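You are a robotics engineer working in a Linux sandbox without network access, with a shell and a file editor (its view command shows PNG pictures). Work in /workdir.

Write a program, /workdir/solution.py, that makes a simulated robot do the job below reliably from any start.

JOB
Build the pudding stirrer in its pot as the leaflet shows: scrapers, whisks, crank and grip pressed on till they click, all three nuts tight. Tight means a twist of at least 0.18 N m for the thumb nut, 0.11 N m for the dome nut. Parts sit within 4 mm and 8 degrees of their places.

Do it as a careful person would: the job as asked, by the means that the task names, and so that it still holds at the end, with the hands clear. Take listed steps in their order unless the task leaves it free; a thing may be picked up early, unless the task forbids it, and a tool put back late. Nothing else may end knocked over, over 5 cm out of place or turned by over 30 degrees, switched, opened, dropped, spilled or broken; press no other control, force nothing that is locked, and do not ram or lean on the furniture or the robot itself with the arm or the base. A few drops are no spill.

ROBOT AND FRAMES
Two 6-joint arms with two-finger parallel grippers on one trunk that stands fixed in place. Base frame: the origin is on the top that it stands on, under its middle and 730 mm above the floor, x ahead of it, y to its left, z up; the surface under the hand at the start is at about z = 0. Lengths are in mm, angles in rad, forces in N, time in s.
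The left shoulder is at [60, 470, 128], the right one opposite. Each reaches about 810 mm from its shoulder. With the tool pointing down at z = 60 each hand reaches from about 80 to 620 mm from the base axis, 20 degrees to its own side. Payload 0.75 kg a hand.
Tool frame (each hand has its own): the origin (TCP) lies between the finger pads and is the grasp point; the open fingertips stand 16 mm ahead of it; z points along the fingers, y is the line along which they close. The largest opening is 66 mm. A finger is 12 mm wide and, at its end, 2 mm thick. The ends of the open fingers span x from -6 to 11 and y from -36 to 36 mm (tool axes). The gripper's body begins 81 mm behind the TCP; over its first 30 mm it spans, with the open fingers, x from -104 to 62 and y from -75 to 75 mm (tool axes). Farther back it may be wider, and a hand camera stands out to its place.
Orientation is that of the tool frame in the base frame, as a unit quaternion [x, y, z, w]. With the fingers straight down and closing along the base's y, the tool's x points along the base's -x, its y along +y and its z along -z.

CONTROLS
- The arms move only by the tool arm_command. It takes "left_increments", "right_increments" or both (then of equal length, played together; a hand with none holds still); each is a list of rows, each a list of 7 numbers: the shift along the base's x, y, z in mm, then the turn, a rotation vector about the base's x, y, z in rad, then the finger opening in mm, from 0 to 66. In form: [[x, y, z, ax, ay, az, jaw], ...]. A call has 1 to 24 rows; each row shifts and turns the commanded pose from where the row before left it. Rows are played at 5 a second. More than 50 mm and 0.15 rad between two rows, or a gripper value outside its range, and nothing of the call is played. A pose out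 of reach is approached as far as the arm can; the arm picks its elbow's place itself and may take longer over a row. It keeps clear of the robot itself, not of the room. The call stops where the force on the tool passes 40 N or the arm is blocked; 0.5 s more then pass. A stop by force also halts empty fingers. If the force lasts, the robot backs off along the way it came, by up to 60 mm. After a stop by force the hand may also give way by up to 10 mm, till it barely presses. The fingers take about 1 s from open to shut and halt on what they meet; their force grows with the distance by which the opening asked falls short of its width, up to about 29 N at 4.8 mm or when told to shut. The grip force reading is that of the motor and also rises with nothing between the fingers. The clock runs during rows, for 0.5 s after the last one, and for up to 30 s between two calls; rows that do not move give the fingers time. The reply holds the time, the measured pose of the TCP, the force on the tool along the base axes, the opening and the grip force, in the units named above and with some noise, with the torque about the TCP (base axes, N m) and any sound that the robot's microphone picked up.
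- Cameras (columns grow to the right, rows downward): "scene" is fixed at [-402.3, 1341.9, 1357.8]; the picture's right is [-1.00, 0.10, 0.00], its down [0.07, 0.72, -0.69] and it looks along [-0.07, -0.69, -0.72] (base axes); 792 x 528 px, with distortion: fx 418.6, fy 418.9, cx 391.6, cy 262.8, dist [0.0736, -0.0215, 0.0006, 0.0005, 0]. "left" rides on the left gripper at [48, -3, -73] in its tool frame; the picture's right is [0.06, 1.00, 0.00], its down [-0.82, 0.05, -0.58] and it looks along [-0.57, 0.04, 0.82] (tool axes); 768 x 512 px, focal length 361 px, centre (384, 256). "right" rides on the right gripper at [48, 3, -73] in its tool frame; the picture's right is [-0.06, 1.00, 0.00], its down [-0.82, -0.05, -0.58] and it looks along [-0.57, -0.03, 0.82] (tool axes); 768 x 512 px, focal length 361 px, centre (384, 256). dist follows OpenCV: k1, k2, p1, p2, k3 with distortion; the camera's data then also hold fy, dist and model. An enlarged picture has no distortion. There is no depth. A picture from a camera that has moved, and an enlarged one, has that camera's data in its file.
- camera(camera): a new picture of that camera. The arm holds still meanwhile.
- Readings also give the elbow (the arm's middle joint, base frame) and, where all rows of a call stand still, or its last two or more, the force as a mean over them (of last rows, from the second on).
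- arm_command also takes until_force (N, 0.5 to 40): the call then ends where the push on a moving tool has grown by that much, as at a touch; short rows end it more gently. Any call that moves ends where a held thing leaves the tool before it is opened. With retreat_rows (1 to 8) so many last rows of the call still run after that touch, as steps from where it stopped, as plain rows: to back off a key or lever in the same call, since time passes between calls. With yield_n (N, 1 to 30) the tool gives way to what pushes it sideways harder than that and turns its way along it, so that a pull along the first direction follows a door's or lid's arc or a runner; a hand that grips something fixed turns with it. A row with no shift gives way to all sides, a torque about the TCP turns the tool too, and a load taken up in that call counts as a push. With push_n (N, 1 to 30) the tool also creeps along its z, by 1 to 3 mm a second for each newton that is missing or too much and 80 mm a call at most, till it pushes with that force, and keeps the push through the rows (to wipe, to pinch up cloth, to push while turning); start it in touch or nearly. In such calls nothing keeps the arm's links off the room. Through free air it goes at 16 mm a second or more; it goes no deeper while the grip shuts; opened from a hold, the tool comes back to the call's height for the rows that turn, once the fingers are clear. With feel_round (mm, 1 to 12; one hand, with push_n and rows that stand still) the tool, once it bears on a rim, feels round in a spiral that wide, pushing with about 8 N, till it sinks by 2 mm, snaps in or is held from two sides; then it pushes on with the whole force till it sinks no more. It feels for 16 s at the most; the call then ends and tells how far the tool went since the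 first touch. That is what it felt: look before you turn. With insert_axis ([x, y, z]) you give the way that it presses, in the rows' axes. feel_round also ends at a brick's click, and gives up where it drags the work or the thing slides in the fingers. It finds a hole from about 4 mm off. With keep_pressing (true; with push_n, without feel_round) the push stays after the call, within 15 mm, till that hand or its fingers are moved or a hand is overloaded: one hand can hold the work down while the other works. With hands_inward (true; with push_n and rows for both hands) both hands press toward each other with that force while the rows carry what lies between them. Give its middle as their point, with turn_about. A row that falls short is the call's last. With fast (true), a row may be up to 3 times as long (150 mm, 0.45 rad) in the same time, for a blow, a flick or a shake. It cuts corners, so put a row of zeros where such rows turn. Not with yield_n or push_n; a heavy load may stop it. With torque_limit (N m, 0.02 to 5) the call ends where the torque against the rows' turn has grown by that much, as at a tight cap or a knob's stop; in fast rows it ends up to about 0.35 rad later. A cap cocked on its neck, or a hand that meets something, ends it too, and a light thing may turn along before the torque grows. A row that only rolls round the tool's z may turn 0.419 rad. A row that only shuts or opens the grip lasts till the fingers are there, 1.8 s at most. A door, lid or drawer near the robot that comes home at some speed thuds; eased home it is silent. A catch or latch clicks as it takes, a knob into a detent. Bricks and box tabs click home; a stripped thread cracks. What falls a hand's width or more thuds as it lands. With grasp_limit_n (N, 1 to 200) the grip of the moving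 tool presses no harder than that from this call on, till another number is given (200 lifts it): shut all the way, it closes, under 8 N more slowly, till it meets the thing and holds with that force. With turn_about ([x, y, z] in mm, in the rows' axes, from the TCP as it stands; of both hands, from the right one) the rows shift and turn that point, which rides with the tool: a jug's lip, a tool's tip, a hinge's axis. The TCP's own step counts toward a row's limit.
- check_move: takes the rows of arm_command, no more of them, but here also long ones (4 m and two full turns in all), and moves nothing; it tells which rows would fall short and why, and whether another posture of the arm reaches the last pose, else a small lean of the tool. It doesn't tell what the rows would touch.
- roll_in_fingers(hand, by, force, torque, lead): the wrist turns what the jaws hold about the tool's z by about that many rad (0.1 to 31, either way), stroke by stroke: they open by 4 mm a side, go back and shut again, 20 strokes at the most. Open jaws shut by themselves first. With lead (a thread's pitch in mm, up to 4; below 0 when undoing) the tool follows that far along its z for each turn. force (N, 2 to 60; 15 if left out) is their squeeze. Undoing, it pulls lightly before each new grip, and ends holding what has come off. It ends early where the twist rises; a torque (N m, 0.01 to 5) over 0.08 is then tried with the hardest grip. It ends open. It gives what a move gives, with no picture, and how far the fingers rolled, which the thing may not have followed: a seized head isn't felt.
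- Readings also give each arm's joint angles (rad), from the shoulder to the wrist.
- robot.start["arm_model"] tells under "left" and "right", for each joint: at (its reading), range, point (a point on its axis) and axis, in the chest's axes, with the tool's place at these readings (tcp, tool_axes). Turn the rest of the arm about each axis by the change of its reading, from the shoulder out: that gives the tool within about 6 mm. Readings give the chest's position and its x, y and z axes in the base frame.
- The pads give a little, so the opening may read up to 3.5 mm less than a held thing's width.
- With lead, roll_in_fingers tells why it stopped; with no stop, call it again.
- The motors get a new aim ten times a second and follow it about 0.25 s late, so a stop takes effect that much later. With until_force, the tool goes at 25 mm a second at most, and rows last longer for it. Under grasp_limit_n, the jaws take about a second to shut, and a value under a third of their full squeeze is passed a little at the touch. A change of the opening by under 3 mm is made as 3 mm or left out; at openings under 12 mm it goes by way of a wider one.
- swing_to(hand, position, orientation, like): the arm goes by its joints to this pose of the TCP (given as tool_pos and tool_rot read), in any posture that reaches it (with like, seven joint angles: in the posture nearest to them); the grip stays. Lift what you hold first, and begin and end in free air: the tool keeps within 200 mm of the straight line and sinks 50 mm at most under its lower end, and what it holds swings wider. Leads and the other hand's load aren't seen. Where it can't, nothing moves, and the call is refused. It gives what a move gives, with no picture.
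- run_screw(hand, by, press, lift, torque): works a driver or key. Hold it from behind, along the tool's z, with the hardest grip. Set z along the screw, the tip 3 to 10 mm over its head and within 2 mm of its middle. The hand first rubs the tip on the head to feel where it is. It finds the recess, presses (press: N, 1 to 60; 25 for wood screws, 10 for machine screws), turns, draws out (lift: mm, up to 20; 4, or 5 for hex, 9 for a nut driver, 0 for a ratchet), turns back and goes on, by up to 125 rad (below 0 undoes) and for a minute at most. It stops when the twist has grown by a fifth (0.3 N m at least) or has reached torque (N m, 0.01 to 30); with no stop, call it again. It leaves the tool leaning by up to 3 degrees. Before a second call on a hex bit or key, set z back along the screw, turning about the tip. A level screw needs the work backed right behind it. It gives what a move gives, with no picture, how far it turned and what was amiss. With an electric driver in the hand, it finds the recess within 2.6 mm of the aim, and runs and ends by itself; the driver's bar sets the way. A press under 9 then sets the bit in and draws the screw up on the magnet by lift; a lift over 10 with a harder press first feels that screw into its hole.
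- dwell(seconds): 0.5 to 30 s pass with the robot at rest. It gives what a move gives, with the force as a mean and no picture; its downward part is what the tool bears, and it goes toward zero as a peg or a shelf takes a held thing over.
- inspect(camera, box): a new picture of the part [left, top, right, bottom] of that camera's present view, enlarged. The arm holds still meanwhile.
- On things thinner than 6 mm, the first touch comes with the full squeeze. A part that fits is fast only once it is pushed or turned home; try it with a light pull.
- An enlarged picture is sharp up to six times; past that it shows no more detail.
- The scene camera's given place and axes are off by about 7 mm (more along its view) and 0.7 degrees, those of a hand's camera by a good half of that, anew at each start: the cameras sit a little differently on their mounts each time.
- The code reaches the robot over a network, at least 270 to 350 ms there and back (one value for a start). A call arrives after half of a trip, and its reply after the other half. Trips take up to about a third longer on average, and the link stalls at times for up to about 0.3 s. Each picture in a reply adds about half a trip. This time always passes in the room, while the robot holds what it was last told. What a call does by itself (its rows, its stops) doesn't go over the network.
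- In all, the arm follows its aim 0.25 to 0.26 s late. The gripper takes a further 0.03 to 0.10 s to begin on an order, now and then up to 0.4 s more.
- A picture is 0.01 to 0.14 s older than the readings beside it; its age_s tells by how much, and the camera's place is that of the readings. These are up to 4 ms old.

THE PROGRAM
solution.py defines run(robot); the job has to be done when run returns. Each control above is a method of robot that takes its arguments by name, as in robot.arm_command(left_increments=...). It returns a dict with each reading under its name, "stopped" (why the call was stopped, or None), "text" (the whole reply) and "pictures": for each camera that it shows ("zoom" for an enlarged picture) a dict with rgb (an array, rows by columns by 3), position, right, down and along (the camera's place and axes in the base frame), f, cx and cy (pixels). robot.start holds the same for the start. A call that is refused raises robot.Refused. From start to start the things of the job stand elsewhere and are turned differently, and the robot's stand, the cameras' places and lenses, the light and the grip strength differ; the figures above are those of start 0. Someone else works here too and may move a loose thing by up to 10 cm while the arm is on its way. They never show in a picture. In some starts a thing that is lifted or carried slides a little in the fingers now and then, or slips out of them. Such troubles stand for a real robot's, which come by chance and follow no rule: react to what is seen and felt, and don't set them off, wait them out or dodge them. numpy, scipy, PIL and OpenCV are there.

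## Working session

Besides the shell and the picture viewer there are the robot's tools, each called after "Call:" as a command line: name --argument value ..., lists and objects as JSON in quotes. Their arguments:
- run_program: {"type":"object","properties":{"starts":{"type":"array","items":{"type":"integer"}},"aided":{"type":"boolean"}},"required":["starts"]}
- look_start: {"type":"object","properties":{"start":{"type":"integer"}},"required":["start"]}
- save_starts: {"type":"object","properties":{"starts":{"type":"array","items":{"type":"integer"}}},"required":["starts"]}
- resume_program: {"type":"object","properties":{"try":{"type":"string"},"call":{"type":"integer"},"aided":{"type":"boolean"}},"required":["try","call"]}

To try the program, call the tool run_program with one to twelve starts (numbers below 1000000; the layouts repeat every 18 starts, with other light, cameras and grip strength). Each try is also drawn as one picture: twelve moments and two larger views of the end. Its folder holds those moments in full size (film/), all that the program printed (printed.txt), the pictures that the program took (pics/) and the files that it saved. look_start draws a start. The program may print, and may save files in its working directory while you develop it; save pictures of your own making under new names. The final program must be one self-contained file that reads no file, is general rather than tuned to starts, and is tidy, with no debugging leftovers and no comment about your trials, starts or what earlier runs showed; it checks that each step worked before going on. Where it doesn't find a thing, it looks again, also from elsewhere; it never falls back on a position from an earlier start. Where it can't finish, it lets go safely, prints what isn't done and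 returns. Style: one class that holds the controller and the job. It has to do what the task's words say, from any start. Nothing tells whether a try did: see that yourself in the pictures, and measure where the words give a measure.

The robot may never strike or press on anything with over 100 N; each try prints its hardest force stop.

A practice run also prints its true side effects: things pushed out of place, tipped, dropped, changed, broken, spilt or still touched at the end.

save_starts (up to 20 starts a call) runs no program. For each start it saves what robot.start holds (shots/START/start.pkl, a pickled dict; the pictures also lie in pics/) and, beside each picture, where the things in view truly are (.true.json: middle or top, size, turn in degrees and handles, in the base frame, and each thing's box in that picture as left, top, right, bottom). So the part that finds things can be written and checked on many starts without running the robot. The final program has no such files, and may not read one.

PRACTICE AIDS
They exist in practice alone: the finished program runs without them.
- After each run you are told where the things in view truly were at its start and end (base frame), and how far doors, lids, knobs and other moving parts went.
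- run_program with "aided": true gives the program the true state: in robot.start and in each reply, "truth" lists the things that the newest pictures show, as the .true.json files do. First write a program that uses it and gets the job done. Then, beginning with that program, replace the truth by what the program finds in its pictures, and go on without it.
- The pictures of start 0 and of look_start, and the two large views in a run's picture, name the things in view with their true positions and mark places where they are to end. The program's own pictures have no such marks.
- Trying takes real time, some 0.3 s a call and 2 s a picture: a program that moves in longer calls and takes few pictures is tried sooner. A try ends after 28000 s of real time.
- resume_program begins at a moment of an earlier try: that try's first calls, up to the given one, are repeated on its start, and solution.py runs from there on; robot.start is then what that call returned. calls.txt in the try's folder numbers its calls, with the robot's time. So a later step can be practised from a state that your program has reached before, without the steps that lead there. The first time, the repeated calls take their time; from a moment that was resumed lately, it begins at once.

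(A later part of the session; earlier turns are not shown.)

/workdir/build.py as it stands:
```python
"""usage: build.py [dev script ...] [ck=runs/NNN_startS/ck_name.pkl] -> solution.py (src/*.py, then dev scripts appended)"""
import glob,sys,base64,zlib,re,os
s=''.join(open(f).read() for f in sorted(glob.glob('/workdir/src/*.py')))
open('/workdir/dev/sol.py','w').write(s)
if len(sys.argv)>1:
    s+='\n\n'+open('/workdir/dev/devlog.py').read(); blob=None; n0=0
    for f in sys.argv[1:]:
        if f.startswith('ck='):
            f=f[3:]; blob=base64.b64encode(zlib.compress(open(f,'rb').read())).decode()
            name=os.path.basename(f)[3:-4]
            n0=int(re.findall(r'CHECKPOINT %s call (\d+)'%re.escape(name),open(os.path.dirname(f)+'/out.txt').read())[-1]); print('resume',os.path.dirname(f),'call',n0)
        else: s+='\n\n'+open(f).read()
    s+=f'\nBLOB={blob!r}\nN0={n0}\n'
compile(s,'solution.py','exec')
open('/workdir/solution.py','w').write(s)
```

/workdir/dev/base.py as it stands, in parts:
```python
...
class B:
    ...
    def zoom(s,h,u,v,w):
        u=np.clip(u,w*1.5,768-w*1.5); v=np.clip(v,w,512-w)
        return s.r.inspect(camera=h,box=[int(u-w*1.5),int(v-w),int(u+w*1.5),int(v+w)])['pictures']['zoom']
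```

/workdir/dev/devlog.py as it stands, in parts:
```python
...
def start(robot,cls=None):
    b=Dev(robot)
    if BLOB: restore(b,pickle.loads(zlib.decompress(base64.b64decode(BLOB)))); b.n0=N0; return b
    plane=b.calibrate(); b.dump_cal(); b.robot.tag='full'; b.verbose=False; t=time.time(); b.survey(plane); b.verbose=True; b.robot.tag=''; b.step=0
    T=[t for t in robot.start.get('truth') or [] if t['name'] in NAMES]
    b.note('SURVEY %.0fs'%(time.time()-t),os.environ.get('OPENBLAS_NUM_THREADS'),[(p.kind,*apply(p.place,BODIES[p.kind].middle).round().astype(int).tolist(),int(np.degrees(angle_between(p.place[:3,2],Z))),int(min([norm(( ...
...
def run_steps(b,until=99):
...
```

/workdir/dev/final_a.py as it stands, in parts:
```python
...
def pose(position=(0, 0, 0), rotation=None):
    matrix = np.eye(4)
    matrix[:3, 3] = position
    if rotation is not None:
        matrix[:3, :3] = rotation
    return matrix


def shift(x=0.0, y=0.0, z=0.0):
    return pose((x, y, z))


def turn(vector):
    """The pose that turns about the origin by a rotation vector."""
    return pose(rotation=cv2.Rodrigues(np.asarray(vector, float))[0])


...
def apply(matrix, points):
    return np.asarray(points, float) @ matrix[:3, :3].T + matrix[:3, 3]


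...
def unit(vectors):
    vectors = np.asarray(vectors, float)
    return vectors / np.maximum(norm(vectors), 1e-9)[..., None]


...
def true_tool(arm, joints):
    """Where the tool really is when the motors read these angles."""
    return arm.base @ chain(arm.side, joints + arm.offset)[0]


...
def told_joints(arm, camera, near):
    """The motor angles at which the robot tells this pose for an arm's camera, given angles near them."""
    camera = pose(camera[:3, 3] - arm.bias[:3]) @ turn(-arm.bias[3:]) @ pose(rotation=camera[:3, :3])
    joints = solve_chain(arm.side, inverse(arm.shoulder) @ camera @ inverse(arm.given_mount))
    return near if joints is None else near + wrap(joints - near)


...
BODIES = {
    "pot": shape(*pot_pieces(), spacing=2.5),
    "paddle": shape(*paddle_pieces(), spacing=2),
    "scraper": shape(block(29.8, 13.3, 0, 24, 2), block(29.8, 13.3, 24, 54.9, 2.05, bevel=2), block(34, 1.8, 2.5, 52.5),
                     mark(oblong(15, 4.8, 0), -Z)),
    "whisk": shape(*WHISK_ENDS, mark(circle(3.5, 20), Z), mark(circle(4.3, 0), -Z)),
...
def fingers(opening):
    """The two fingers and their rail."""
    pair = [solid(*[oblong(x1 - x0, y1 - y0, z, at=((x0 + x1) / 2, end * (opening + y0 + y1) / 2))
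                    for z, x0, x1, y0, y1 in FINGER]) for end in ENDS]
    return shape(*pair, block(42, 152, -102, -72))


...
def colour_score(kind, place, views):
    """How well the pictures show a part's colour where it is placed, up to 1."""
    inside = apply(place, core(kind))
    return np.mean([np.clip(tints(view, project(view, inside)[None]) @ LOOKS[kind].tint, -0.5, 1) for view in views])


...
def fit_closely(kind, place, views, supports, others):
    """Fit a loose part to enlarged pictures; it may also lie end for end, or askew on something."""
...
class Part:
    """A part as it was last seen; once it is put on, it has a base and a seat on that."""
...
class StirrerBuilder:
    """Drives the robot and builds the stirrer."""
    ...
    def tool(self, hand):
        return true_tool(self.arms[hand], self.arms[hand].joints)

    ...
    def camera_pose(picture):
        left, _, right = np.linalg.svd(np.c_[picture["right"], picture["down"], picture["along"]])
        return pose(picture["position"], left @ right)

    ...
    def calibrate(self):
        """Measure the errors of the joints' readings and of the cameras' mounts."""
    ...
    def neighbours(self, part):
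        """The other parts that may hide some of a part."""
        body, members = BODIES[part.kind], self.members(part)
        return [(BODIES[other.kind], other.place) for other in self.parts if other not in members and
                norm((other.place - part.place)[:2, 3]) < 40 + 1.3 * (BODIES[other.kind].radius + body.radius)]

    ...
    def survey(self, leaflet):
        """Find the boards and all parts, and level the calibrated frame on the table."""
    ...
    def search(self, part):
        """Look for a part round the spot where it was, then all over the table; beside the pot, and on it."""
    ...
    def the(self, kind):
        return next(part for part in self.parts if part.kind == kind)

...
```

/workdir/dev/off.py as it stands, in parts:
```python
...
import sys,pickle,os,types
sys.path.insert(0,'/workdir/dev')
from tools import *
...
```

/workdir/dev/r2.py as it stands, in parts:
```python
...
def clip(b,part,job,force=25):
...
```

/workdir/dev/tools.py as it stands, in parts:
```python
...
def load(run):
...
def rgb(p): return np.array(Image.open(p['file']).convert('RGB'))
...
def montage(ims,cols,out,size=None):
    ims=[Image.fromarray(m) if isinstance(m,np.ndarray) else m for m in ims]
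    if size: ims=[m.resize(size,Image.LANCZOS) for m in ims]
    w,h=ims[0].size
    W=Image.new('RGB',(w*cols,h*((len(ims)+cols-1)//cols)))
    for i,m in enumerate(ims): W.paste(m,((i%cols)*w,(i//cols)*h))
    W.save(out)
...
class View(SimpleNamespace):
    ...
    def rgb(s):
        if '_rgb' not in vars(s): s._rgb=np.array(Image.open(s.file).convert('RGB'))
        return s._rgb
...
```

```bash
cd /workdir; ls runs/057_start5009 runs/057_start5009/film; ls runs/057_start5009/pics | wc -l; ls runs/057_start5009/pics | head -8; cat runs/057_start5009/pics/$(ls runs/057_start5009/pics | grep json | sed -n 40p); sed -n 36,127p src/35_finding.py
```

```text
runs/057_start5009:
calls.txt
film
film.png
pics
printed.txt
solution.py

runs/057_start5009/film:
00_0s.png
01_84s.png
02_159s.png
03_370s.png
04_726s.png
05_997s.png
06_1374s.png
07_1701s.png
08_2324s.png
09_3178s.png
10_3523s.png
11_3961s.png
1458
000_left.json
000_left.png
000_right.json
000_right.png
000_scene.json
000_scene.png
003_left.json
003_left.png
{"position": [80.2, 544.2, 225.3], "right": [-0.843, 0.5356, -0.0496], "down": [0.4389, 0.7382, 0.5123], "along": [0.311, 0.4102, -0.8574], "f": 1492.2, "cx": 396.4, "cy": 821.7, "age_s": 0.102}def laid_flat(view, screens):
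    """A picture laid flat on the table round the spot under the camera: its weight there, its edges and its tints."""
    half, eye = 160, view.pose[:3, 3]
    plane = pose((*(eye[:2] - half * CELL), 0)) @ np.diag([CELL / 2, CELL / 2, 1, 1])
    pixels = project(view, apply(plane, np.mgrid[:4 * half, :4 * half, :1].T[0])).clip(-9, 999)
    coarse = apply(plane, np.mgrid[:half // 2, :half // 2, :1].T.reshape(-1, 3) * 8 + (3, 3, 12))
    seen = ndimage.binary_erosion(shown(view, coarse, screens, 3).reshape(half // 2, -1))
    weight = (seen * unit(eye - coarse)[:, 2].reshape(seen.shape) ** 4).repeat(4, 0).repeat(4, 1).astype(np.float32)
    edges = crests(sample(prepared(view), pixels), 1.5 * view.grain, 1.4)[::2, ::2]
    edges -= ndimage.gaussian_filter(edges * weight, 7) / (ndimage.gaussian_filter(weight, 7) + 0.001)
    return np.dstack([np.ones_like(weight), edges.real, edges.imag, tints(view, pixels[::2, ::2])]) * weight[..., None]


def evidence(views, spots, screens):
    """The level edges and the tints that pictures agree on round some spots, in fiftieths, for each layer of height."""
    low = spots[:, :2].min(0) - 40
    size = np.ceil((spots[:, :2].max(0) + 40 - low) / CELL).astype(int)
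    flats, layers = [laid_flat(view, screens) for view in views], []
    for layer in range(LAYERS):
        sums = np.zeros((size[1], size[0], 6), np.float32)
        for flat, eye in zip(flats, (view.pose[:3, 3] for view in views)):
            scale = eye[2] / (eye[2] - layer * LAYER)
            warp = np.c_[scale * np.eye(2), scale * (low - eye[:2]) / CELL + len(flat) / 2]
            sums += cv2.warpAffine(flat, warp, tuple(size), flags=cv2.INTER_LINEAR | cv2.WARP_INVERSE_MAP)
        layers.append(np.round(50 * sums[..., 1:] / (sums[..., :1] + 0.15)).clip(-127, 127).astype(np.int8))
    return SimpleNamespace(low=low, views=views, screens=screens, layers=layers)


def stencil(body, rest):
    """Evenly spread points on the edges that a resting body shows from above, and the headings of their normals."""
    view = SimpleNamespace(pose=shift(z=1500) @ turn(np.pi * X), f=1500.0, centre=PICTURE / 2, fingers=[])
    edges = seen_edges(body, rest, view, most=2000)
    order = np.argsort(np.arctan2(*edges.points[:, :2].T))
    shares = np.cumsum(edges.weights[order])
    count = int(np.clip(shares[-1] / 4, 30, 90))
    chosen = order[np.searchsorted(shares, (np.arange(count) + 0.5) / count * shares[-1])]
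    return edges.points[chosen], -np.arctan2(edges.normals[chosen, 1], edges.normals[chosen, 0])


@lru_cache(maxsize=None)
def core(kind):
    """Some points well inside a part."""
    body = BODIES[kind]
    points = np.random.default_rng(0).uniform(body.low, body.high, (3000, 3))
    return points[np.argsort(-np.minimum(depth_inside(body, points), 2.5), kind="stable")[:24]]


def rests(kind, supports):
    """The ways in which a part can lie with its middle over the origin: pairs of a pose and the yaws to turn it by."""
    body, symmetry = BULKS[kind], KINDS[kind].symmetry if kind in KINDS else 2
    heights = {0} if kind == "pot" else {round(support.high[2]) for support, _ in supports}
    for tilt, height in product(LOOKS[kind].tilts, sorted(heights | {BRIDGE_STAND * (kind == "bridge")})):
        period = 2 * np.pi if tilt % 180 else symmetry and 2 * np.pi / symmetry
        for roll in (0, np.pi / 2) if symmetry == 2 and tilt % 180 else (0,):
            tips = np.linspace(-0.3, 0.3, 21) if kind == "crank" else [0]
            tilted = max((turn(tip * Y) @ turn(np.radians(tilt) * X) @ turn(roll * Z) for tip in tips),
                         key=lambda each: apply(each, body.corners - body.middle)[:, 2].min())
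            yield (shift(*-apply(tilted, body.middle)[:2], height - apply(tilted, body.corners)[:, 2].min()) @ tilted,
                   np.linspace(0, period, int(period * body.radius / 5.5) + 1, endpoint=False))


def matches(field, kind, supports):
    """The poses of a part that agree best with the evidence, best first."""
    body, tint = BODIES[kind], LOOKS[kind].tint
    pad, (rows, columns) = int(body.radius / CELL) + 2, field.layers[0].shape[:2]

    @lru_cache(maxsize=None)
    def votes(layer, sector):
        values = (0.4 * np.clip(field.layers[layer][..., 2:] @ tint, -25, 50) if sector is None
                  else field.layers[layer][..., :2] @ np.float32(level(np.pi * sector / 6)[:2]))
        return np.pad(np.round(values).clip(-127, 127).astype(np.int8), pad)

    def mean_vote(points, sectors):
        total = np.zeros((rows, columns), np.int16)
        for (x, y, z), sector in zip(np.round(points / (CELL, CELL, LAYER)).astype(int), sectors):
            total += votes(min(z, LAYERS - 1), sector)[pad + y:pad + y + rows, pad + x:pad + x + columns]
        return total / np.float32(len(points))

    best, which, places = np.zeros((rows, columns)), np.zeros((rows, columns), int), []
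    for rest, yaws in rests(kind, supports):
        outline, normals = stencil(body, rest)
        for yaw in yaws:
            score = (mean_vote(apply(turn(yaw * Z), outline), np.round((normals + yaw) * 12 / np.pi).astype(int) % 12)
                     + mean_vote(apply(turn(yaw * Z) @ rest, core(kind)), [None] * len(core(kind))))
            which[score > best] = len(places)
            best = np.maximum(best, score)
            places.append(turn(yaw * Z) @ rest)
    peaks = np.argwhere((best == ndimage.maximum_filter(best, 11)) & (best > 0))
    return [shift(*field.low + CELL * np.array([column, row])) @ places[which[row, column]]
            for row, column in peaks[np.argsort(-best[tuple(peaks.T)])[:100]]]
```

View /workdir/runs/057_start5009/film.png

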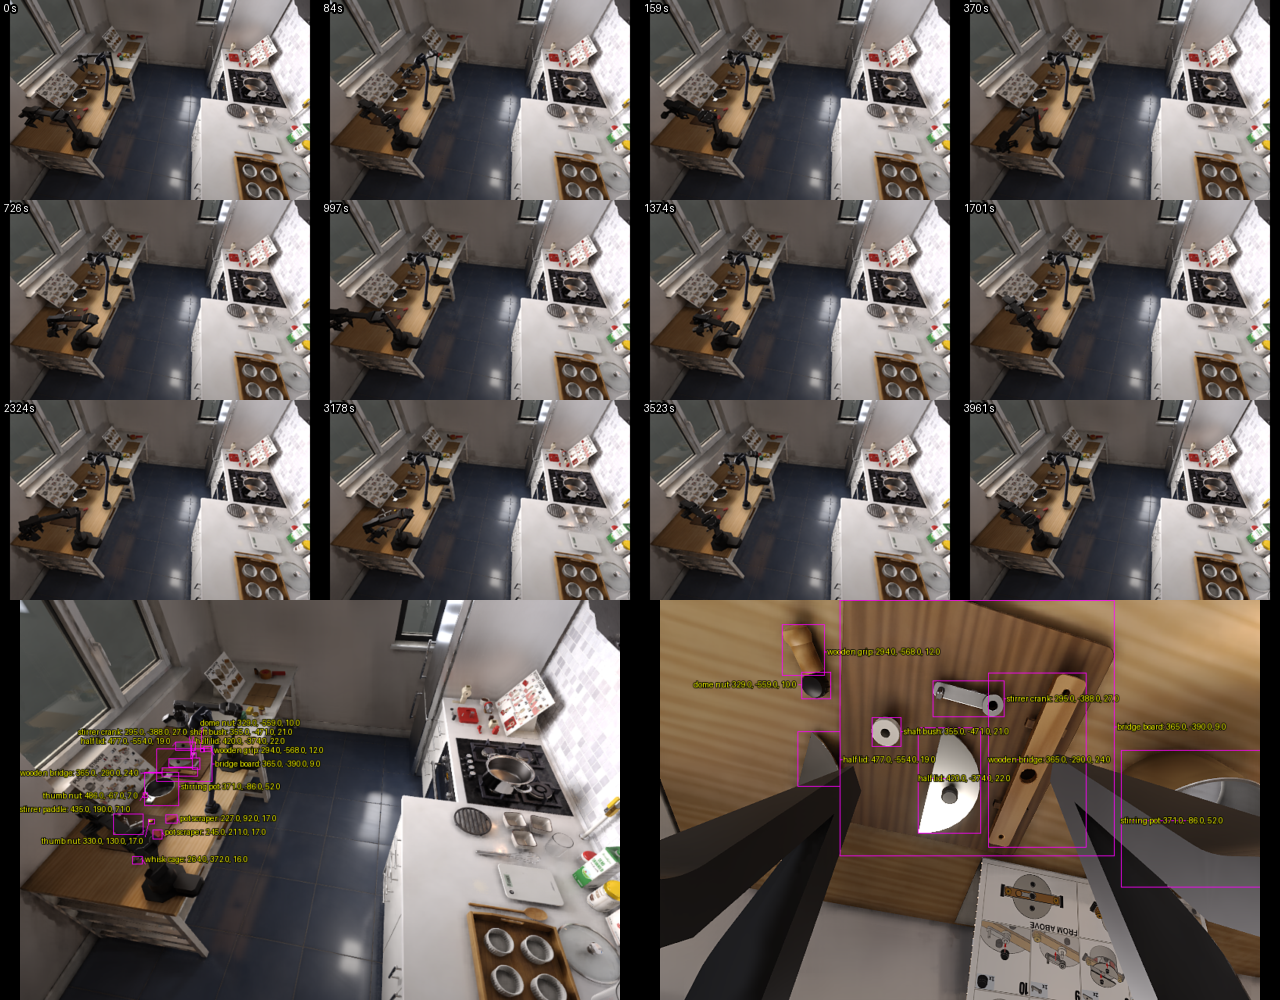

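```bash
cd /workdir && sed -n '/^def start/,/^def run_steps/p' dev/devlog.py; grep -n "candidates\|found_among" dev/devlog.py; cat > dev/survey.py <<'E'
ATTEMPTS=1
def run(robot):
    try: run_steps(start(robot),-1)
    except Exception: open('out.txt','a').write(traceback.format_exc())
E
python3 build.py dev/survey.py
```

```text
def start(robot,cls=None):
    b=Dev(robot)
    if BLOB: restore(b,pickle.loads(zlib.decompress(base64.b64decode(BLOB)))); b.n0=N0; return b
    plane=b.calibrate(); b.dump_cal(); b.robot.tag='full'; b.verbose=False; t=time.time(); b.survey(plane); b.verbose=True; b.robot.tag=''; b.step=0
    T=[t for t in robot.start.get('truth') or [] if t['name'] in NAMES]
    b.note('SURVEY %.0fs'%(time.time()-t),os.environ.get('OPENBLAS_NUM_THREADS'),[(p.kind,*apply(p.place,BODIES[p.kind].middle).round().astype(int).tolist(),int(np.degrees(angle_between(p.place[:3,2],Z))),int(min([norm((apply(p.place,BODIES[p.kind].middle)-t['centre'])[:2]) for t in T if NAMES[t['name']]==p.kind]+[999]))) for p in b.parts]); return b
def truth_report(b):
    b.robot.camera(camera='scene')
    b.note('TRUTH',[(NAMES[t['name']],*[int(c) for c in t['centre']],int(t['yaw']),t['tilt']) for t in b.robot.truth or [] if t['name'] in NAMES and t['centre'][2]>35 or 'pot' in t['name']])
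def run_steps(b,until=99):
39:_fit=fit_shape; DEV=None; _loose=fit_loose; _cand=candidates
53:pass; candidates=quiet(_cand)
```

Call:
run_program --starts '[5009]' --aided true

```text
start 5009: the program ran to its end; ended at 231 s after 93 calls; force stops 0; side effects: none; picture: runs/058_start5009/film.png
truly, at the start (base frame, mm): stirring pot middle [371.0, -86.0, 52.0], turned -90.0 degrees; stirrer paddle middle [435.0, 190.0, 71.0], turned -45.0 degrees; half lid middle [420.0, -374.0, 22.0], turned 0.0 degrees; half lid middle [477.0, -554.0, 19.0], turned -14.0 degrees; wooden bridge middle [365.0, -290.0, 24.0], turned 0.0 degrees; shaft bush middle [355.0, -471.0, 21.0], turned 11.0 degrees; pot scraper middle [245.0, 211.0, 17.0], turned 42.0 degrees; whisk cage middle [330.0, 210.0, 41.0], turned -90.0 degrees; thumb nut middle [330.0, 130.0, 17.0], turned -90.0 degrees; pot scraper middle [227.0, 92.0, 17.0], turned -44.0 degrees; whisk cage middle [264.0, 372.0, 16.0], turned 169.0 degrees; thumb nut middle [486.0, -67.0, 7.0], turned -3.0 degrees; stirrer crank middle [295.0, -388.0, 27.0], turned -90.0 degrees; dome nut middle [329.0, -559.0, 10.0], turned -76.0 degrees; wooden grip middle [294.0, -568.0, 12.0], turned -86.0 degrees; bridge board middle [365.0, -390.0, 9.0], turned -90.0 degrees
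truly, at the end (base frame, mm): stirring pot middle [371.0, -86.0, 52.0], turned -90.0 degrees; stirrer paddle middle [435.0, 190.0, 71.0], turned -45.0 degrees; half lid middle [420.0, -374.0, 22.0], turned 0.0 degrees; half lid middle [477.0, -554.0, 19.0], turned -14.0 degrees; wooden bridge middle [365.0, -290.0, 24.0], turned 0.0 degrees; shaft bush middle [355.0, -471.0, 21.0], turned 11.0 degrees; pot scraper middle [245.0, 211.0, 17.0], turned 42.0 degrees; whisk cage middle [330.0, 210.0, 41.0], turned -90.0 degrees; thumb nut middle [330.0, 130.0, 17.0], turned -90.0 degrees; pot scraper middle [227.0, 92.0, 17.0], turned -44.0 degrees; whisk cage middle [264.0, 372.0, 16.0], turned 169.0 degrees; thumb nut middle [486.0, -67.0, 7.0], turned -3.0 degrees; stirrer crank middle [295.0, -388.0, 27.0], turned -90.0 degrees; dome nut middle [329.0, -559.0, 10.0], turned -76.0 degrees; wooden grip middle [294.0, -568.0, 12.0], turned -86.0 degrees; bridge board middle [365.0, -390.0, 9.0], turned -90.0 degrees
```

```bash
cd /workdir && cut -c1-700 runs/058_start5009/out.txt; for i in $(ls runs/057_start5009/pics | grep png | sed -n '40,110p'); do cmp -s runs/057_start5009/pics/$i runs/058_start5009/pics/$i || echo -n "$i "; done; echo; diff <(head -100 runs/057_start5009/calls.txt) <(head -100 runs/058_start5009/calls.txt) | head -20
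```

```text
[56 124s] calibrated on 103 pairs of pictures to 0.40 px
[56 124s] left bias [ 0.6   0.11 -1.24  0.18  1.35  0.2 ] given [ 47.85  -2.95 -73.09] off [ 0.96  0.19 -0.26 -2.99 -1.49  1.5 ] mount [ 44.98  -2.6  -67.5 ] [ 0.01 -0.02 -0.04] base [ 59.79 470.2  127.82] [ 0.06 -0.32 -0.01]
[56 124s] right bias [ 0.79  1.1  -0.12  0.94  0.66  0.46] given [ 47.75   2.88 -73.11] off [-0.74 -0.69 -0.06  2.11 -1.13  0.21] mount [ 50.72   5.36 -66.87] [ 0.2   0.13 -0.03] base [  60.   -470.2   128.79] [-0.01  0.32 -0.  ]
[91 194s] SURVEY 94s 1 [('pot', 374, -85, 52, 0, 2), ('paddle', 441, 192, 72, 0, 6), ('bridge', 370, -289, 25, 1, 5), ('lid', 425, -374, 24, 0, 5), ('lid', 481, -553, 22, 13, 4), ('crank', 300, -387, 27, 2, 4), ('scraper', 251, 213, 16, 88, 6), ('scraper', 233, 94, 15, 88, 5), ('thumb nut', 336, 132, 16, 1, 6), ('thumb nut', 490, -69, 13, 2, 4), ('bush', 360, -471, 21, 4, 4), ('dome nut', 334, -559, 10, 1, 4), ('whisk', 270, 375, 16, 89, 6), ('whisk', 336, 212, 42, 0, 6), ('grip', 298, -568, 12, 85, 3)]
[92 230s]   draw_back -> None  
[93 230s] TRUTH [('pot', 371, -86, 52, -90, 0), ('paddle', 435, 190, 71, -45, 0), ('scraper', 245, 211, 17, 42, 90), ('whisk', 330, 210, 41, -90, 0), ('scraper', 227, 92, 17, -44, 90)]
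1000_zoom.png 1002_zoom.png 1005_zoom.png 1007_zoom.png 1010_zoom.png 1012_zoom.png 1015_zoom.png 1017_left.png 1019_left.png 101_right.png 1022_left.png 1024_left.png 1027_left.png 1030_left.png 1033_zoom.png 1035_zoom.png 1037_zoom.png 1040_zoom.png 1042_left.png 1044_left.png 1046_left.png 1048_left.png 104_right.png 1050_left.png 1052_left.png 1054_left.png 1056_left.png 1059_left.png 1062_right.png 1064_right.png 1066_right.png 1068_right.png 106_right.png 1070_right.png 1072_right.png 1074_right.png 1076_right.png 1081_right.png 1083_right.png 1087_zoom.png 1089_zoom.png 108_right.png 1094_zoom.png 1096_zoom.png 1100_left.png 1102_left.png 1104_left.png 1106_left.png 1108_left.png 1110_left.png 1112_left.png 1114_left.png 1117_left.png 1119_left.png 111_right.png 1122_right.png 1124_right.png 1126_right.png 1128_right.png 1131_right.png 1134_right.png 1136_right.png 1138_right.png 113_right.png 1142_right.png 1144_zoom.png 1146_zoom.png 1148_zoom.png 1150_zoom.png 1153_zoom.png 1155_zoom.png 
6,7c6,7
< 6 13.4 s arm_command
< 7 13.7 s camera
---
> 6 13.2 s arm_command
> 7 13.6 s camera
9,100c9,93
< 9 19.5 s camera
< 10 25.3 s arm_command
< 11 26.4 s arm_command
< 12 26.8 s camera
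< 13 29.6 s arm_command
< 14 30.0 s camera
< 15 33.0 s arm_command
< 16 33.4 s camera
< 17 38.5 s arm_command
< 18 38.8 s camera
< 19 41.5 s arm_command
< 20 41.8 s camera
< 21 45.4 s arm_command
```

```bash
cd /workdir && cat > /tmp/q.py <<'E'
import sys; sys.path.insert(0,'/workdir/dev')
from tools import *
run='runs/057_start5009'
fs=sorted(glob.glob(run+'/pics/*zoom.png'),key=lambda x:int(x.split('/')[-1].split('_')[0]))
ims=[]
for f in fs[:75]:
    j=json.load(open(f[:-3]+'json')); R=np.array([j['right'],j['down'],j['along']]).T
    d=R@[(384-j['cx'])/j['f'],(256-j['cy'])/j['f'],1]; p=np.array(j['position']); t=p+d*(12-p[2])/d[2]
    im=np.array(Image.open(f).convert('RGB')); im=(np.clip(im/max(np.percentile(im,99),60),0,1)**0.7*255).astype(np.uint8); im=cv2.resize(im,(256,171),interpolation=cv2.INTER_AREA)
    cv2.putText(im,'%s %d %d'%(f.split('/')[-1][:-9],t[0],t[1]),(3,14),0,.5,(0,255,255),1); ims.append(im)
montage(ims[:48],6,'pics/m1.png')
E
python3 /tmp/q.py
```

```text
(no output)
```

View /workdir/pics/m1.png

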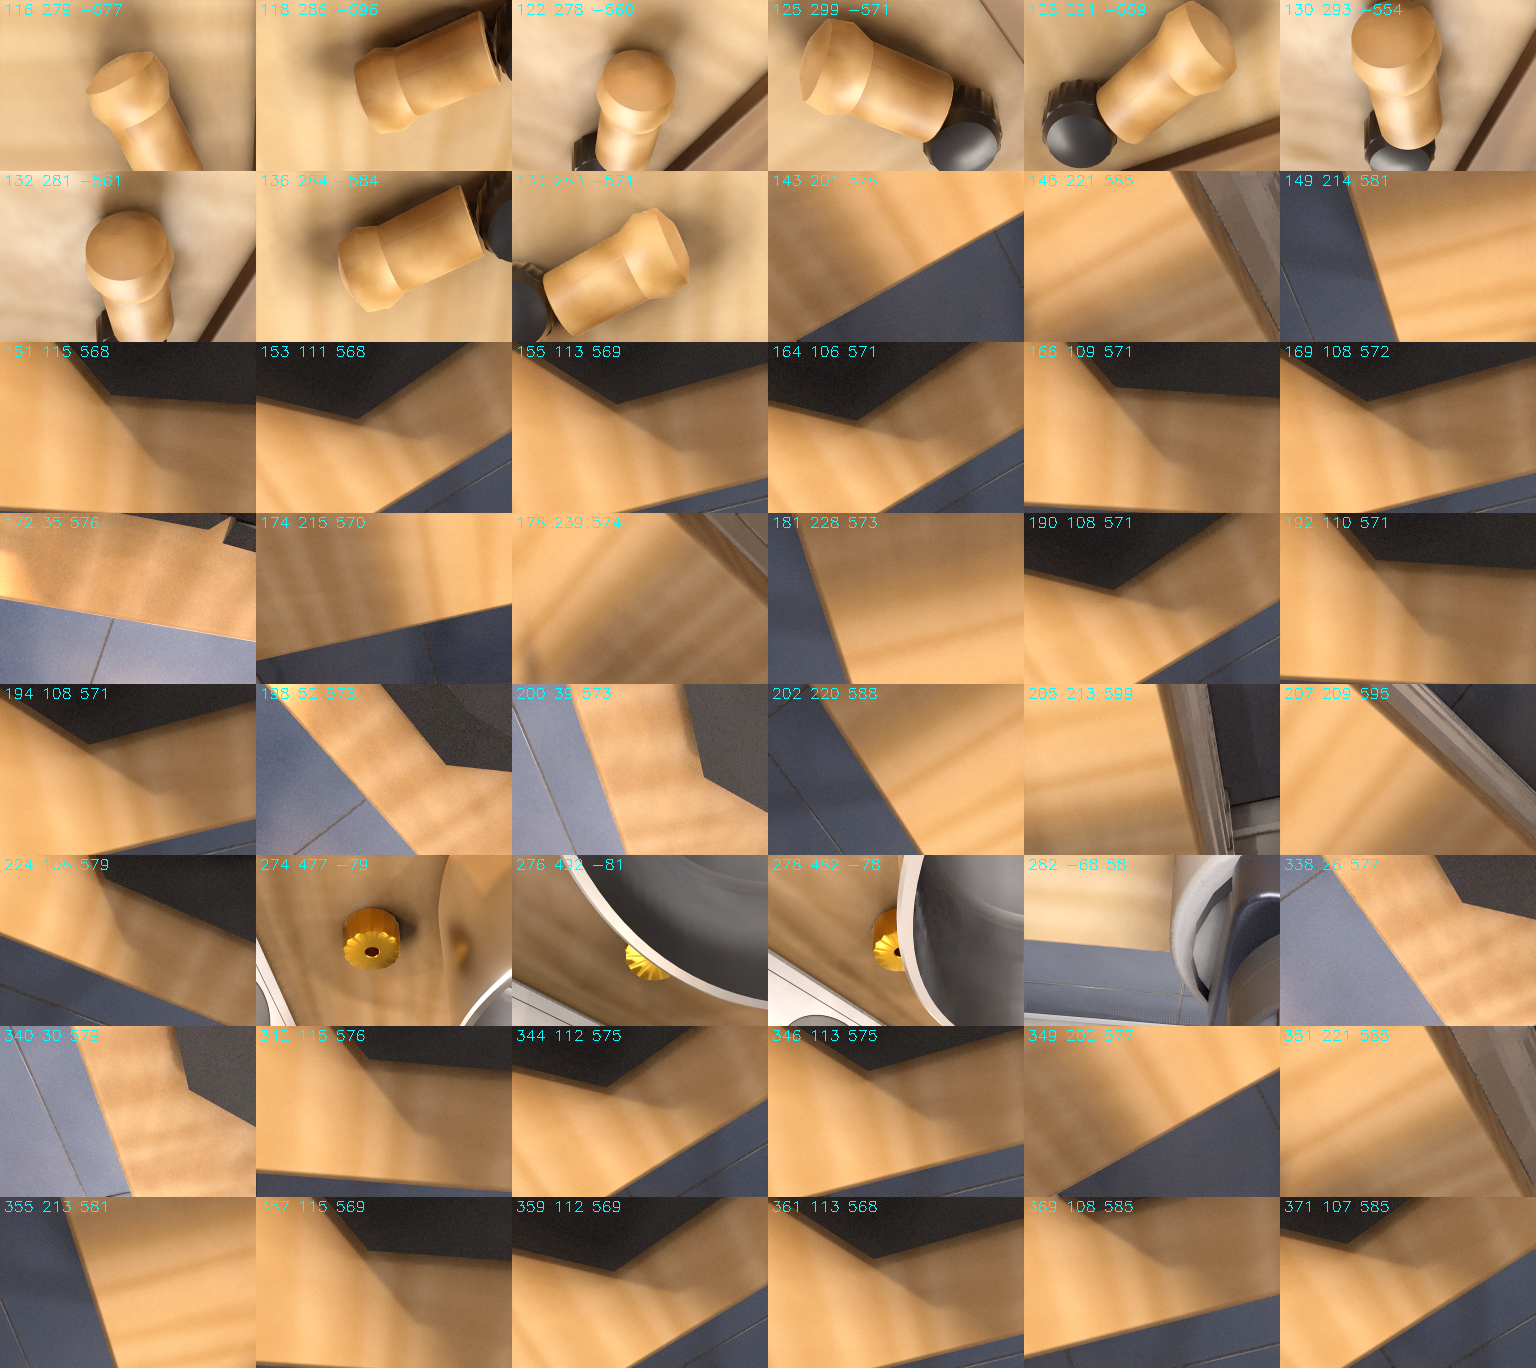

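```bash
cd /workdir && ls runs/058_start5009; grep -n "def told_joints" -A12 src/10_calibration.py; sed -n '/def close_up/,$p' src/55_travel.py; sed -n '/^def checkpoint/,/^def start/p' dev/devlog.py; grep -n "def obstacles" -A8 src/55_travel.py
```

```text
calls.txt
film
film.png
log.pkl
out.txt
pics
printed.txt
solution.py
views.pkl
67:def told_joints(arm, camera, near):
68-    """The motor angles at which the robot tells this pose for an arm's camera, given angles near them."""
69-    camera = pose(camera[:3, 3] - arm.bias[:3]) @ turn(-arm.bias[3:]) @ pose(rotation=camera[:3, :3])
70-    joints = solve_chain(arm.side, inverse(arm.shoulder) @ camera @ inverse(arm.given_mount))
71-    return near if joints is None else near + wrap(joints - near)
72-
73-
74-def fit_mount(arm, views):
75-    """The poses told for a camera are off by a little in base axes: tells that bias and the mount that they imply."""
76-    scale, noise = np.array([3, 3, 3, 0.002, 0.002, 0.002] * 2), np.repeat([0.2, 0.0007], 3)
77-
78-    def misfit(guess):
79-        bias, change = (guess * scale).reshape(2, 6)
    def close_up(self, hand, body, place, margin=8.0):
        """An enlarged picture of a placed body from where the hand is; None if it is out of view."""
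        camera = SimpleNamespace(pose=self.tool(hand) @ self.arms[hand].mount, f=FOCAL, centre=PICTURE / 2)
        corners = apply(place, body.corners)
        pixels = project(camera, corners)
        margin *= FOCAL / norm(corners - camera.pose[:3, 3]).min()
        low, high = np.maximum(pixels.min(0) - margin, 0), np.minimum(pixels.max(0) + margin, PICTURE)
        if (high - low).min() < 10:
            return None
        size = PICTURE * np.clip(np.ceil(((high - low) / PICTURE).max() * 128), 22, 128) / 128
        corner = np.clip(np.round((low + high - size) / 2), 0, PICTURE - size)
        return self.photograph(hand, None if size[0] > 700 else (*corner, *(corner + size)))

    def viewpoints(self, hand, target, distance, slopes, screens):
        """Three free poses that see a point past some screening bodies, from well spread directions."""
        arm, found, chosen = self.arms[hand], [], []
        for yaw, slope in product(np.arange(20) * np.pi / 10, np.radians(slopes)):
            sight = np.cos(slope) * level(yaw) - np.sin(slope) * Z
            for eye in (target - distance * sight, target - 1.3 * distance * sight):
                tool = self.looking_at(hand, target, eye, row=115)
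                joints = joints_for(arm, tool)
                if easy(joints) and tool[0, 3] > 90 and tool[2, 3] > 95:
                    found.append(SimpleNamespace(tool=tool, joints=joints, sight=sight, eye=eye))
                    break
        others = self.obstacles() + self.arm_bulk(OTHER[hand])
        screens = [(body, inverse(place)) for body, place in screens]
        screens = [(body, back) for body, back in screens if depth_inside(body, apply(back, [target])) < -12]
        while found and len(chosen) < 3:
            last = chosen[-1].joints if chosen else arm.joints
            best = max(found, key=lambda each: min([norm(each.sight - other.sight) for other in chosen] + [0.95])
                       - 0.004 * np.abs((each.joints - last) / JOINT_STEP).max())
            found = [each for each in found if each is not best]
            if self.is_free(hand, best.joints, others, 28.0) and not any(
                    hidden_by(body, apply(back, [target]), apply(back, best.eye))[0] for body, back in screens):
                chosen.append(best)
        return [each.tool for each in chosen]

    def look_at(self, body, place, margin, slopes, screens):
        """Enlarged pictures of a placed body from several sides, by the nearest free hand."""
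        target, views = apply(place, body.middle), []
        hand = min(HANDS, key=lambda each: (bool(self.arms[each].held), self.distance(each, target)))
        self.park(OTHER[hand])
        for tool in self.viewpoints(hand, target, max(215.0, 2.3 * body.radius), slopes, screens):
            self.travel(hand, tool, rest=2)
            views.append(self.close_up(hand, body, place, margin))
        return [view for view in views if view]
def checkpoint(b,name):
    pickle.dump(state(b),open(f'ck_{name}.pkl','wb')); b.note('CHECKPOINT',name,'call',b.robot.n+b.n0)
def restore(b,st):
    b.parts=[Part(p['kind'],p['place']) for p in st['parts']]; ob=lambda i:None if i is None else b.parts[i]
    for q,p in zip(b.parts,st['parts']): vars(q).update(p,base=ob(p['base']),done=p.get('done',p['base'] is not None))
    for h,a in st['arms'].items(): vars(b.arms[h]).update(a,held=ob(a['held']))
    vars(b).update(st['extra'])
    if 'leaflet' not in st: return true_fixtures(b)
    b.grounds=[(TABLE,pose())]+[(BODIES[k],p) for k,p in st['boards']]; b.stands=[(BULKS['bridge'],p) for p in st['stands']]
    b.fixtures=[(LEAFLET,st['leaflet']),(WALL_BEHIND_LEAFLET,shift(st['leaflet'][0,3])),(TRUNK,pose())]+[(ARM_FOOT,shift(*a.shoulder[:2,3])) for a in b.arms.values()]
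def start(robot,cls=None):
9:    def obstacles(self, *but):
10-        """All that stands on the table and the boards, apart from some parts and from what the hands hold."""
11-        left_out = [*but, *(arm.held for arm in self.arms.values())]
12-        return self.fixtures + [(BULKS[part.kind], part.place) for part in self.parts if part not in left_out]
13-
14-    def arm_bulk(self, hand, joints=None, opening=None):
15-        """A hand's fingers, housing, forearm and load as placed bodies."""
16-        arm = self.arms[hand]
17-        tool, lines = chain(arm.side, (arm.joints if joints is None else joints) + arm.offset)
```

```bash
cd /workdir && cat > dev/replay.py <<'E'
"""calibrate offline from a dev run's log; views of any run of the same start from its picture files"""
import sys; sys.path.insert(0,'/workdir/dev')
from off import *
class Replay:
    class Refused(Exception): pass
    def __init__(s,run):
        s.L,_=load(run); s.k=1; s.start=dict(s.L[0][2]); s.start['pictures']={h:json.load(open(f'{run}/pics/000_{h}.json')) for h in ('left','right')}
    def __getattr__(s,name):
        def call(**kw):
            n,_,r,_=s.L[s.k]; assert n==name,(s.k,n,name); s.k+=1
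            return dict(r,pictures={c:dict(p,rgb=rgb(p)) for c,p in r['pictures'].items()})
        return call
def calibrated(m,run):
    b=m.StirrerBuilder(Replay(run)); b.note=lambda *t:print(*t); plane=b.calibrate(); b.survey(plane); return b
def view_of(m,b,f,hand):
    j=json.load(open(f[:-3]+'json')); arm=b.arms[hand]; told=b.camera_pose(j); q=m.told_joints(arm,told,np.array([0,0,1.5,0,1,0.])); tool=m.true_tool(arm,q)
    return SimpleNamespace(hand=hand,rgb=np.array(Image.open(f).convert('RGB')),f=j['f'],tool=tool,centre=np.array([j['cx'],j['cy']])-.5,pose=tool@arm.mount,fingers=[(m.fingers(66),tool)],index=0)
E
cat > /tmp/q.py <<'E'
import sys; sys.path.insert(0,'/workdir/dev')
from replay import *
m=types.ModuleType('sol'); sys.modules['sol']=m; exec(open('dev/final_a.py').read(),vars(m))
b=calibrated(m,'runs/058_start5009')
pickle.dump((b.arms,[(p.kind,p.place) for p in b.parts],b.grounds,b.fixtures),open('/tmp/b5009.pkl','wb'))
print([(p.kind,p.place[:3,3].round()) for p in b.parts])
E
time python3 /tmp/q.py
```

```text
calibrated on 103 pairs of pictures to 0.40 px
[('pot', array([374., -85.,   0.])), ('paddle', array([441., 192.,  11.])), ('bridge', array([ 370., -289.,   19.])), ('lid', array([ 425., -426.,   12.])), ('lid', array([ 470., -600.,   -1.])), ('crank', array([ 300., -359.,   10.])), ('scraper', array([232., 233.,  15.])), ('scraper', array([213.,  74.,  14.])), ('thumb nut', array([336., 132.,   9.])), ('thumb nut', array([490., -69.,   7.])), ('bush', array([ 360., -472.,   11.])), ('dome nut', array([ 334., -559.,   -0.])), ('whisk', array([276., 405.,  15.])), ('whisk', array([336., 212.,  11.])), ('grip', array([ 318., -559.,   10.]))]
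real	0m58.317s
user	1m5.816s
sys	0m1.123s
```

```bash
cd /workdir && cat > /tmp/q2.py <<'E'
import sys; sys.path.insert(0,'/workdir/dev')
from replay import *
m=types.ModuleType('sol'); sys.modules['sol']=m; exec(open(sys.argv[1]).read(),vars(m))
b=m.StirrerBuilder(Replay('runs/058_start5009')); b.arms,parts,b.grounds,b.fixtures=pickle.load(open('/tmp/b5009.pkl','rb'))
b.parts=[m.Part(*p) for p in parts]
run='runs/057_start5009'
V=lambda *i,h='right':[view_of(m,b,f'{run}/pics/{k}_zoom.png',h) for k in i]
def aim(views):
    A=np.zeros((3,3));c=np.zeros(3)
    for v in views:
        d=m.unit(v.pose[:3,:3]@[*((m.PICTURE/2-v.centre)/v.f),1]); P=np.eye(3)-np.outer(d,d); A+=P; c+=P@v.pose[:3,3]
    return np.linalg.solve(A,c)
sets=[V(116,118,122),V(125,128,130),V(132,136,139)]
for s in sets: print('aim',aim(s))
grip=b.the('grip'); others=[(m.BODIES['dome nut'],b.the('dome nut').place)]
for s in sets:
    a=aim(s)
    for kind in ('thumb nut','grip'):
        for g in (m.pose(a-(0,0,7)),m.pose(a)@m.turn(np.pi/2*m.Y)@m.shift(z=-7)) if kind!='grip' else [grip.place]:
            p,sc=m.fit_closely(kind,g,s,b.supports,others); print(kind,m.apply(p,m.BODIES[kind].middle),p[:3,2],round(sc,2),'col',round(m.colour_score(kind,p,s),2))
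s=V(274,276,278); nut=b.parts[9]
p,sc=m.fit_closely('thumb nut',nut.place,s,b.supports,b.neighbours(nut)); print('real nut',p[:3,3],sc)
E
python3 /tmp/q2.py dev/final_a.py; for r in runs/04[58]_* runs/05[0-6]*; do [ -f $r/out.txt ] && grep -h " close " $r/out.txt; done | python3 -c "
import sys,re,collections
D=collections.defaultdict(list)
for l in sys.stdin:
    g=re.search(r'close (\D+) \[[\d, ]*\] (\S+) at',l)
    if g: D[g[1]].append(float(g[2]))
for k,v in D.items():
    v=sorted(v); print(k,len(v),[x for x in v if x<0.56], 'median',v[len(v)//2])
"
```

```text
aim [ 285.47 -572.24   11.53]
aim [ 304.64 -563.63    9.24]
aim [ 290.98 -571.41    8.54]
thumb nut [ 284.24 -573.04   13.33] [ 0.93  0.26 -0.26] 0.33 col 0.28
thumb nut [ 284.22 -573.02   13.34] [-0.93 -0.26  0.26] 0.33 col 0.32
grip [ 298.22 -567.44   12.75] [-0.91 -0.4   0.07] 0.79 col 0.38
thumb nut [ 290.76 -571.      9.29] [-0.68 -0.25  0.69] 0.4 col 0.13
thumb nut [ 290.87 -571.02    9.26] [-0.69 -0.25  0.68] 0.41 col 0.15
grip [ 298.1  -567.39   13.07] [-0.91 -0.4   0.06] 0.82 col 0.49
thumb nut [ 285.23 -573.66   12.06] [-0.92 -0.33  0.21] 0.38 col 0.25
thumb nut [ 285.19 -573.65   12.05] [-0.92 -0.33  0.21] 0.39 col 0.27
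grip [ 298.13 -567.55   12.97] [-0.91 -0.4   0.06] 0.8 col 0.53
real nut [491.75 -66.26   1.9 ] 0.5674317638080948
scraper 141 [0.29, 0.54, 0.54, 0.54, 0.54, 0.55] median 0.71
paddle 104 [0.1, 0.17, 0.44, 0.45, 0.46, 0.47, 0.48, 0.48, 0.48, 0.48, 0.48, 0.48, 0.49, 0.49, 0.5, 0.5, 0.5, 0.5, 0.5, 0.5, 0.51, 0.51, 0.51, 0.51, 0.51, 0.52, 0.52, 0.52, 0.53, 0.53, 0.53, 0.53, 0.53, 0.53, 0.53, 0.53, 0.54, 0.54, 0.54, 0.54, 0.54, 0.54, 0.54, 0.54, 0.54, 0.54, 0.55, 0.55, 0.55, 0.55, 0.55, 0.55, 0.55, 0.55, 0.55, 0.55] median 0.55
whisk 157 [0.11, 0.13, 0.14, 0.16, 0.17, 0.21, 0.22, 0.22, 0.25, 0.25, 0.25, 0.26, 0.28, 0.28, 0.28, 0.3, 0.3, 0.32, 0.33, 0.33, 0.33, 0.34, 0.35, 0.36, 0.37, 0.37, 0.38, 0.38, 0.39, 0.39, 0.39, 0.39, 0.39, 0.4, 0.4, 0.4, 0.41, 0.41, 0.42, 0.43, 0.43, 0.47, 0.48, 0.51, 0.54] median 0.7
bridge 48 [] median 0.84
bush 55 [0.12] median 0.85
thumb nut 115 [0.05, 0.17, 0.18, 0.21, 0.21] median 0.7
lid 116 [0.1, 0.11, 0.11, 0.11, 0.11, 0.11, 0.12, 0.13, 0.49] median 0.65
crank 116 [0.11, 0.14, 0.14, 0.14, 0.15, 0.16, 0.16, 0.16, 0.16, 0.16, 0.16, 0.16, 0.17, 0.17, 0.17, 0.17, 0.17, 0.18, 0.18, 0.19, 0.19, 0.19, 0.19, 0.19, 0.19, 0.2, 0.2, 0.2, 0.2, 0.2, 0.2, 0.2, 0.2, 0.2, 0.2, 0.2, 0.21, 0.21, 0.21, 0.21, 0.21, 0.21, 0.22, 0.22, 0.22, 0.22, 0.23, 0.23, 0.24, 0.24, 0.24, 0.24, 0.25, 0.25, 0.26, 0.27, 0.27, 0.27, 0.27, 0.28, 0.29, 0.29, 0.31, 0.31] median 0.27
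dome nut 124 [0.0, 0.0, 0.0, 0.0, 0.0, 0.0, 0.02, 0.03, 0.09, 0.1, 0.11, 0.15, 0.15, 0.16, 0.16, 0.16, 0.17, 0.18, 0.19, 0.19, 0.19, 0.19, 0.2, 0.21, 0.21, 0.21, 0.21, 0.21, 0.21, 0.22, 0.22, 0.22, 0.22, 0.22, 0.23, 0.23, 0.23, 0.24, 0.24, 0.24, 0.24, 0.25, 0.25, 0.25, 0.26, 0.26, 0.27, 0.27, 0.27, 0.28, 0.28, 0.28, 0.28, 0.28, 0.28, 0.29, 0.29, 0.29, 0.3, 0.3, 0.3, 0.31, 0.31, 0.32, 0.32, 0.33, 0.33, 0.39, 0.41, 0.43, 0.47] median 0.31
grip 57 [0.24, 0.34, 0.47] median 0.72
```

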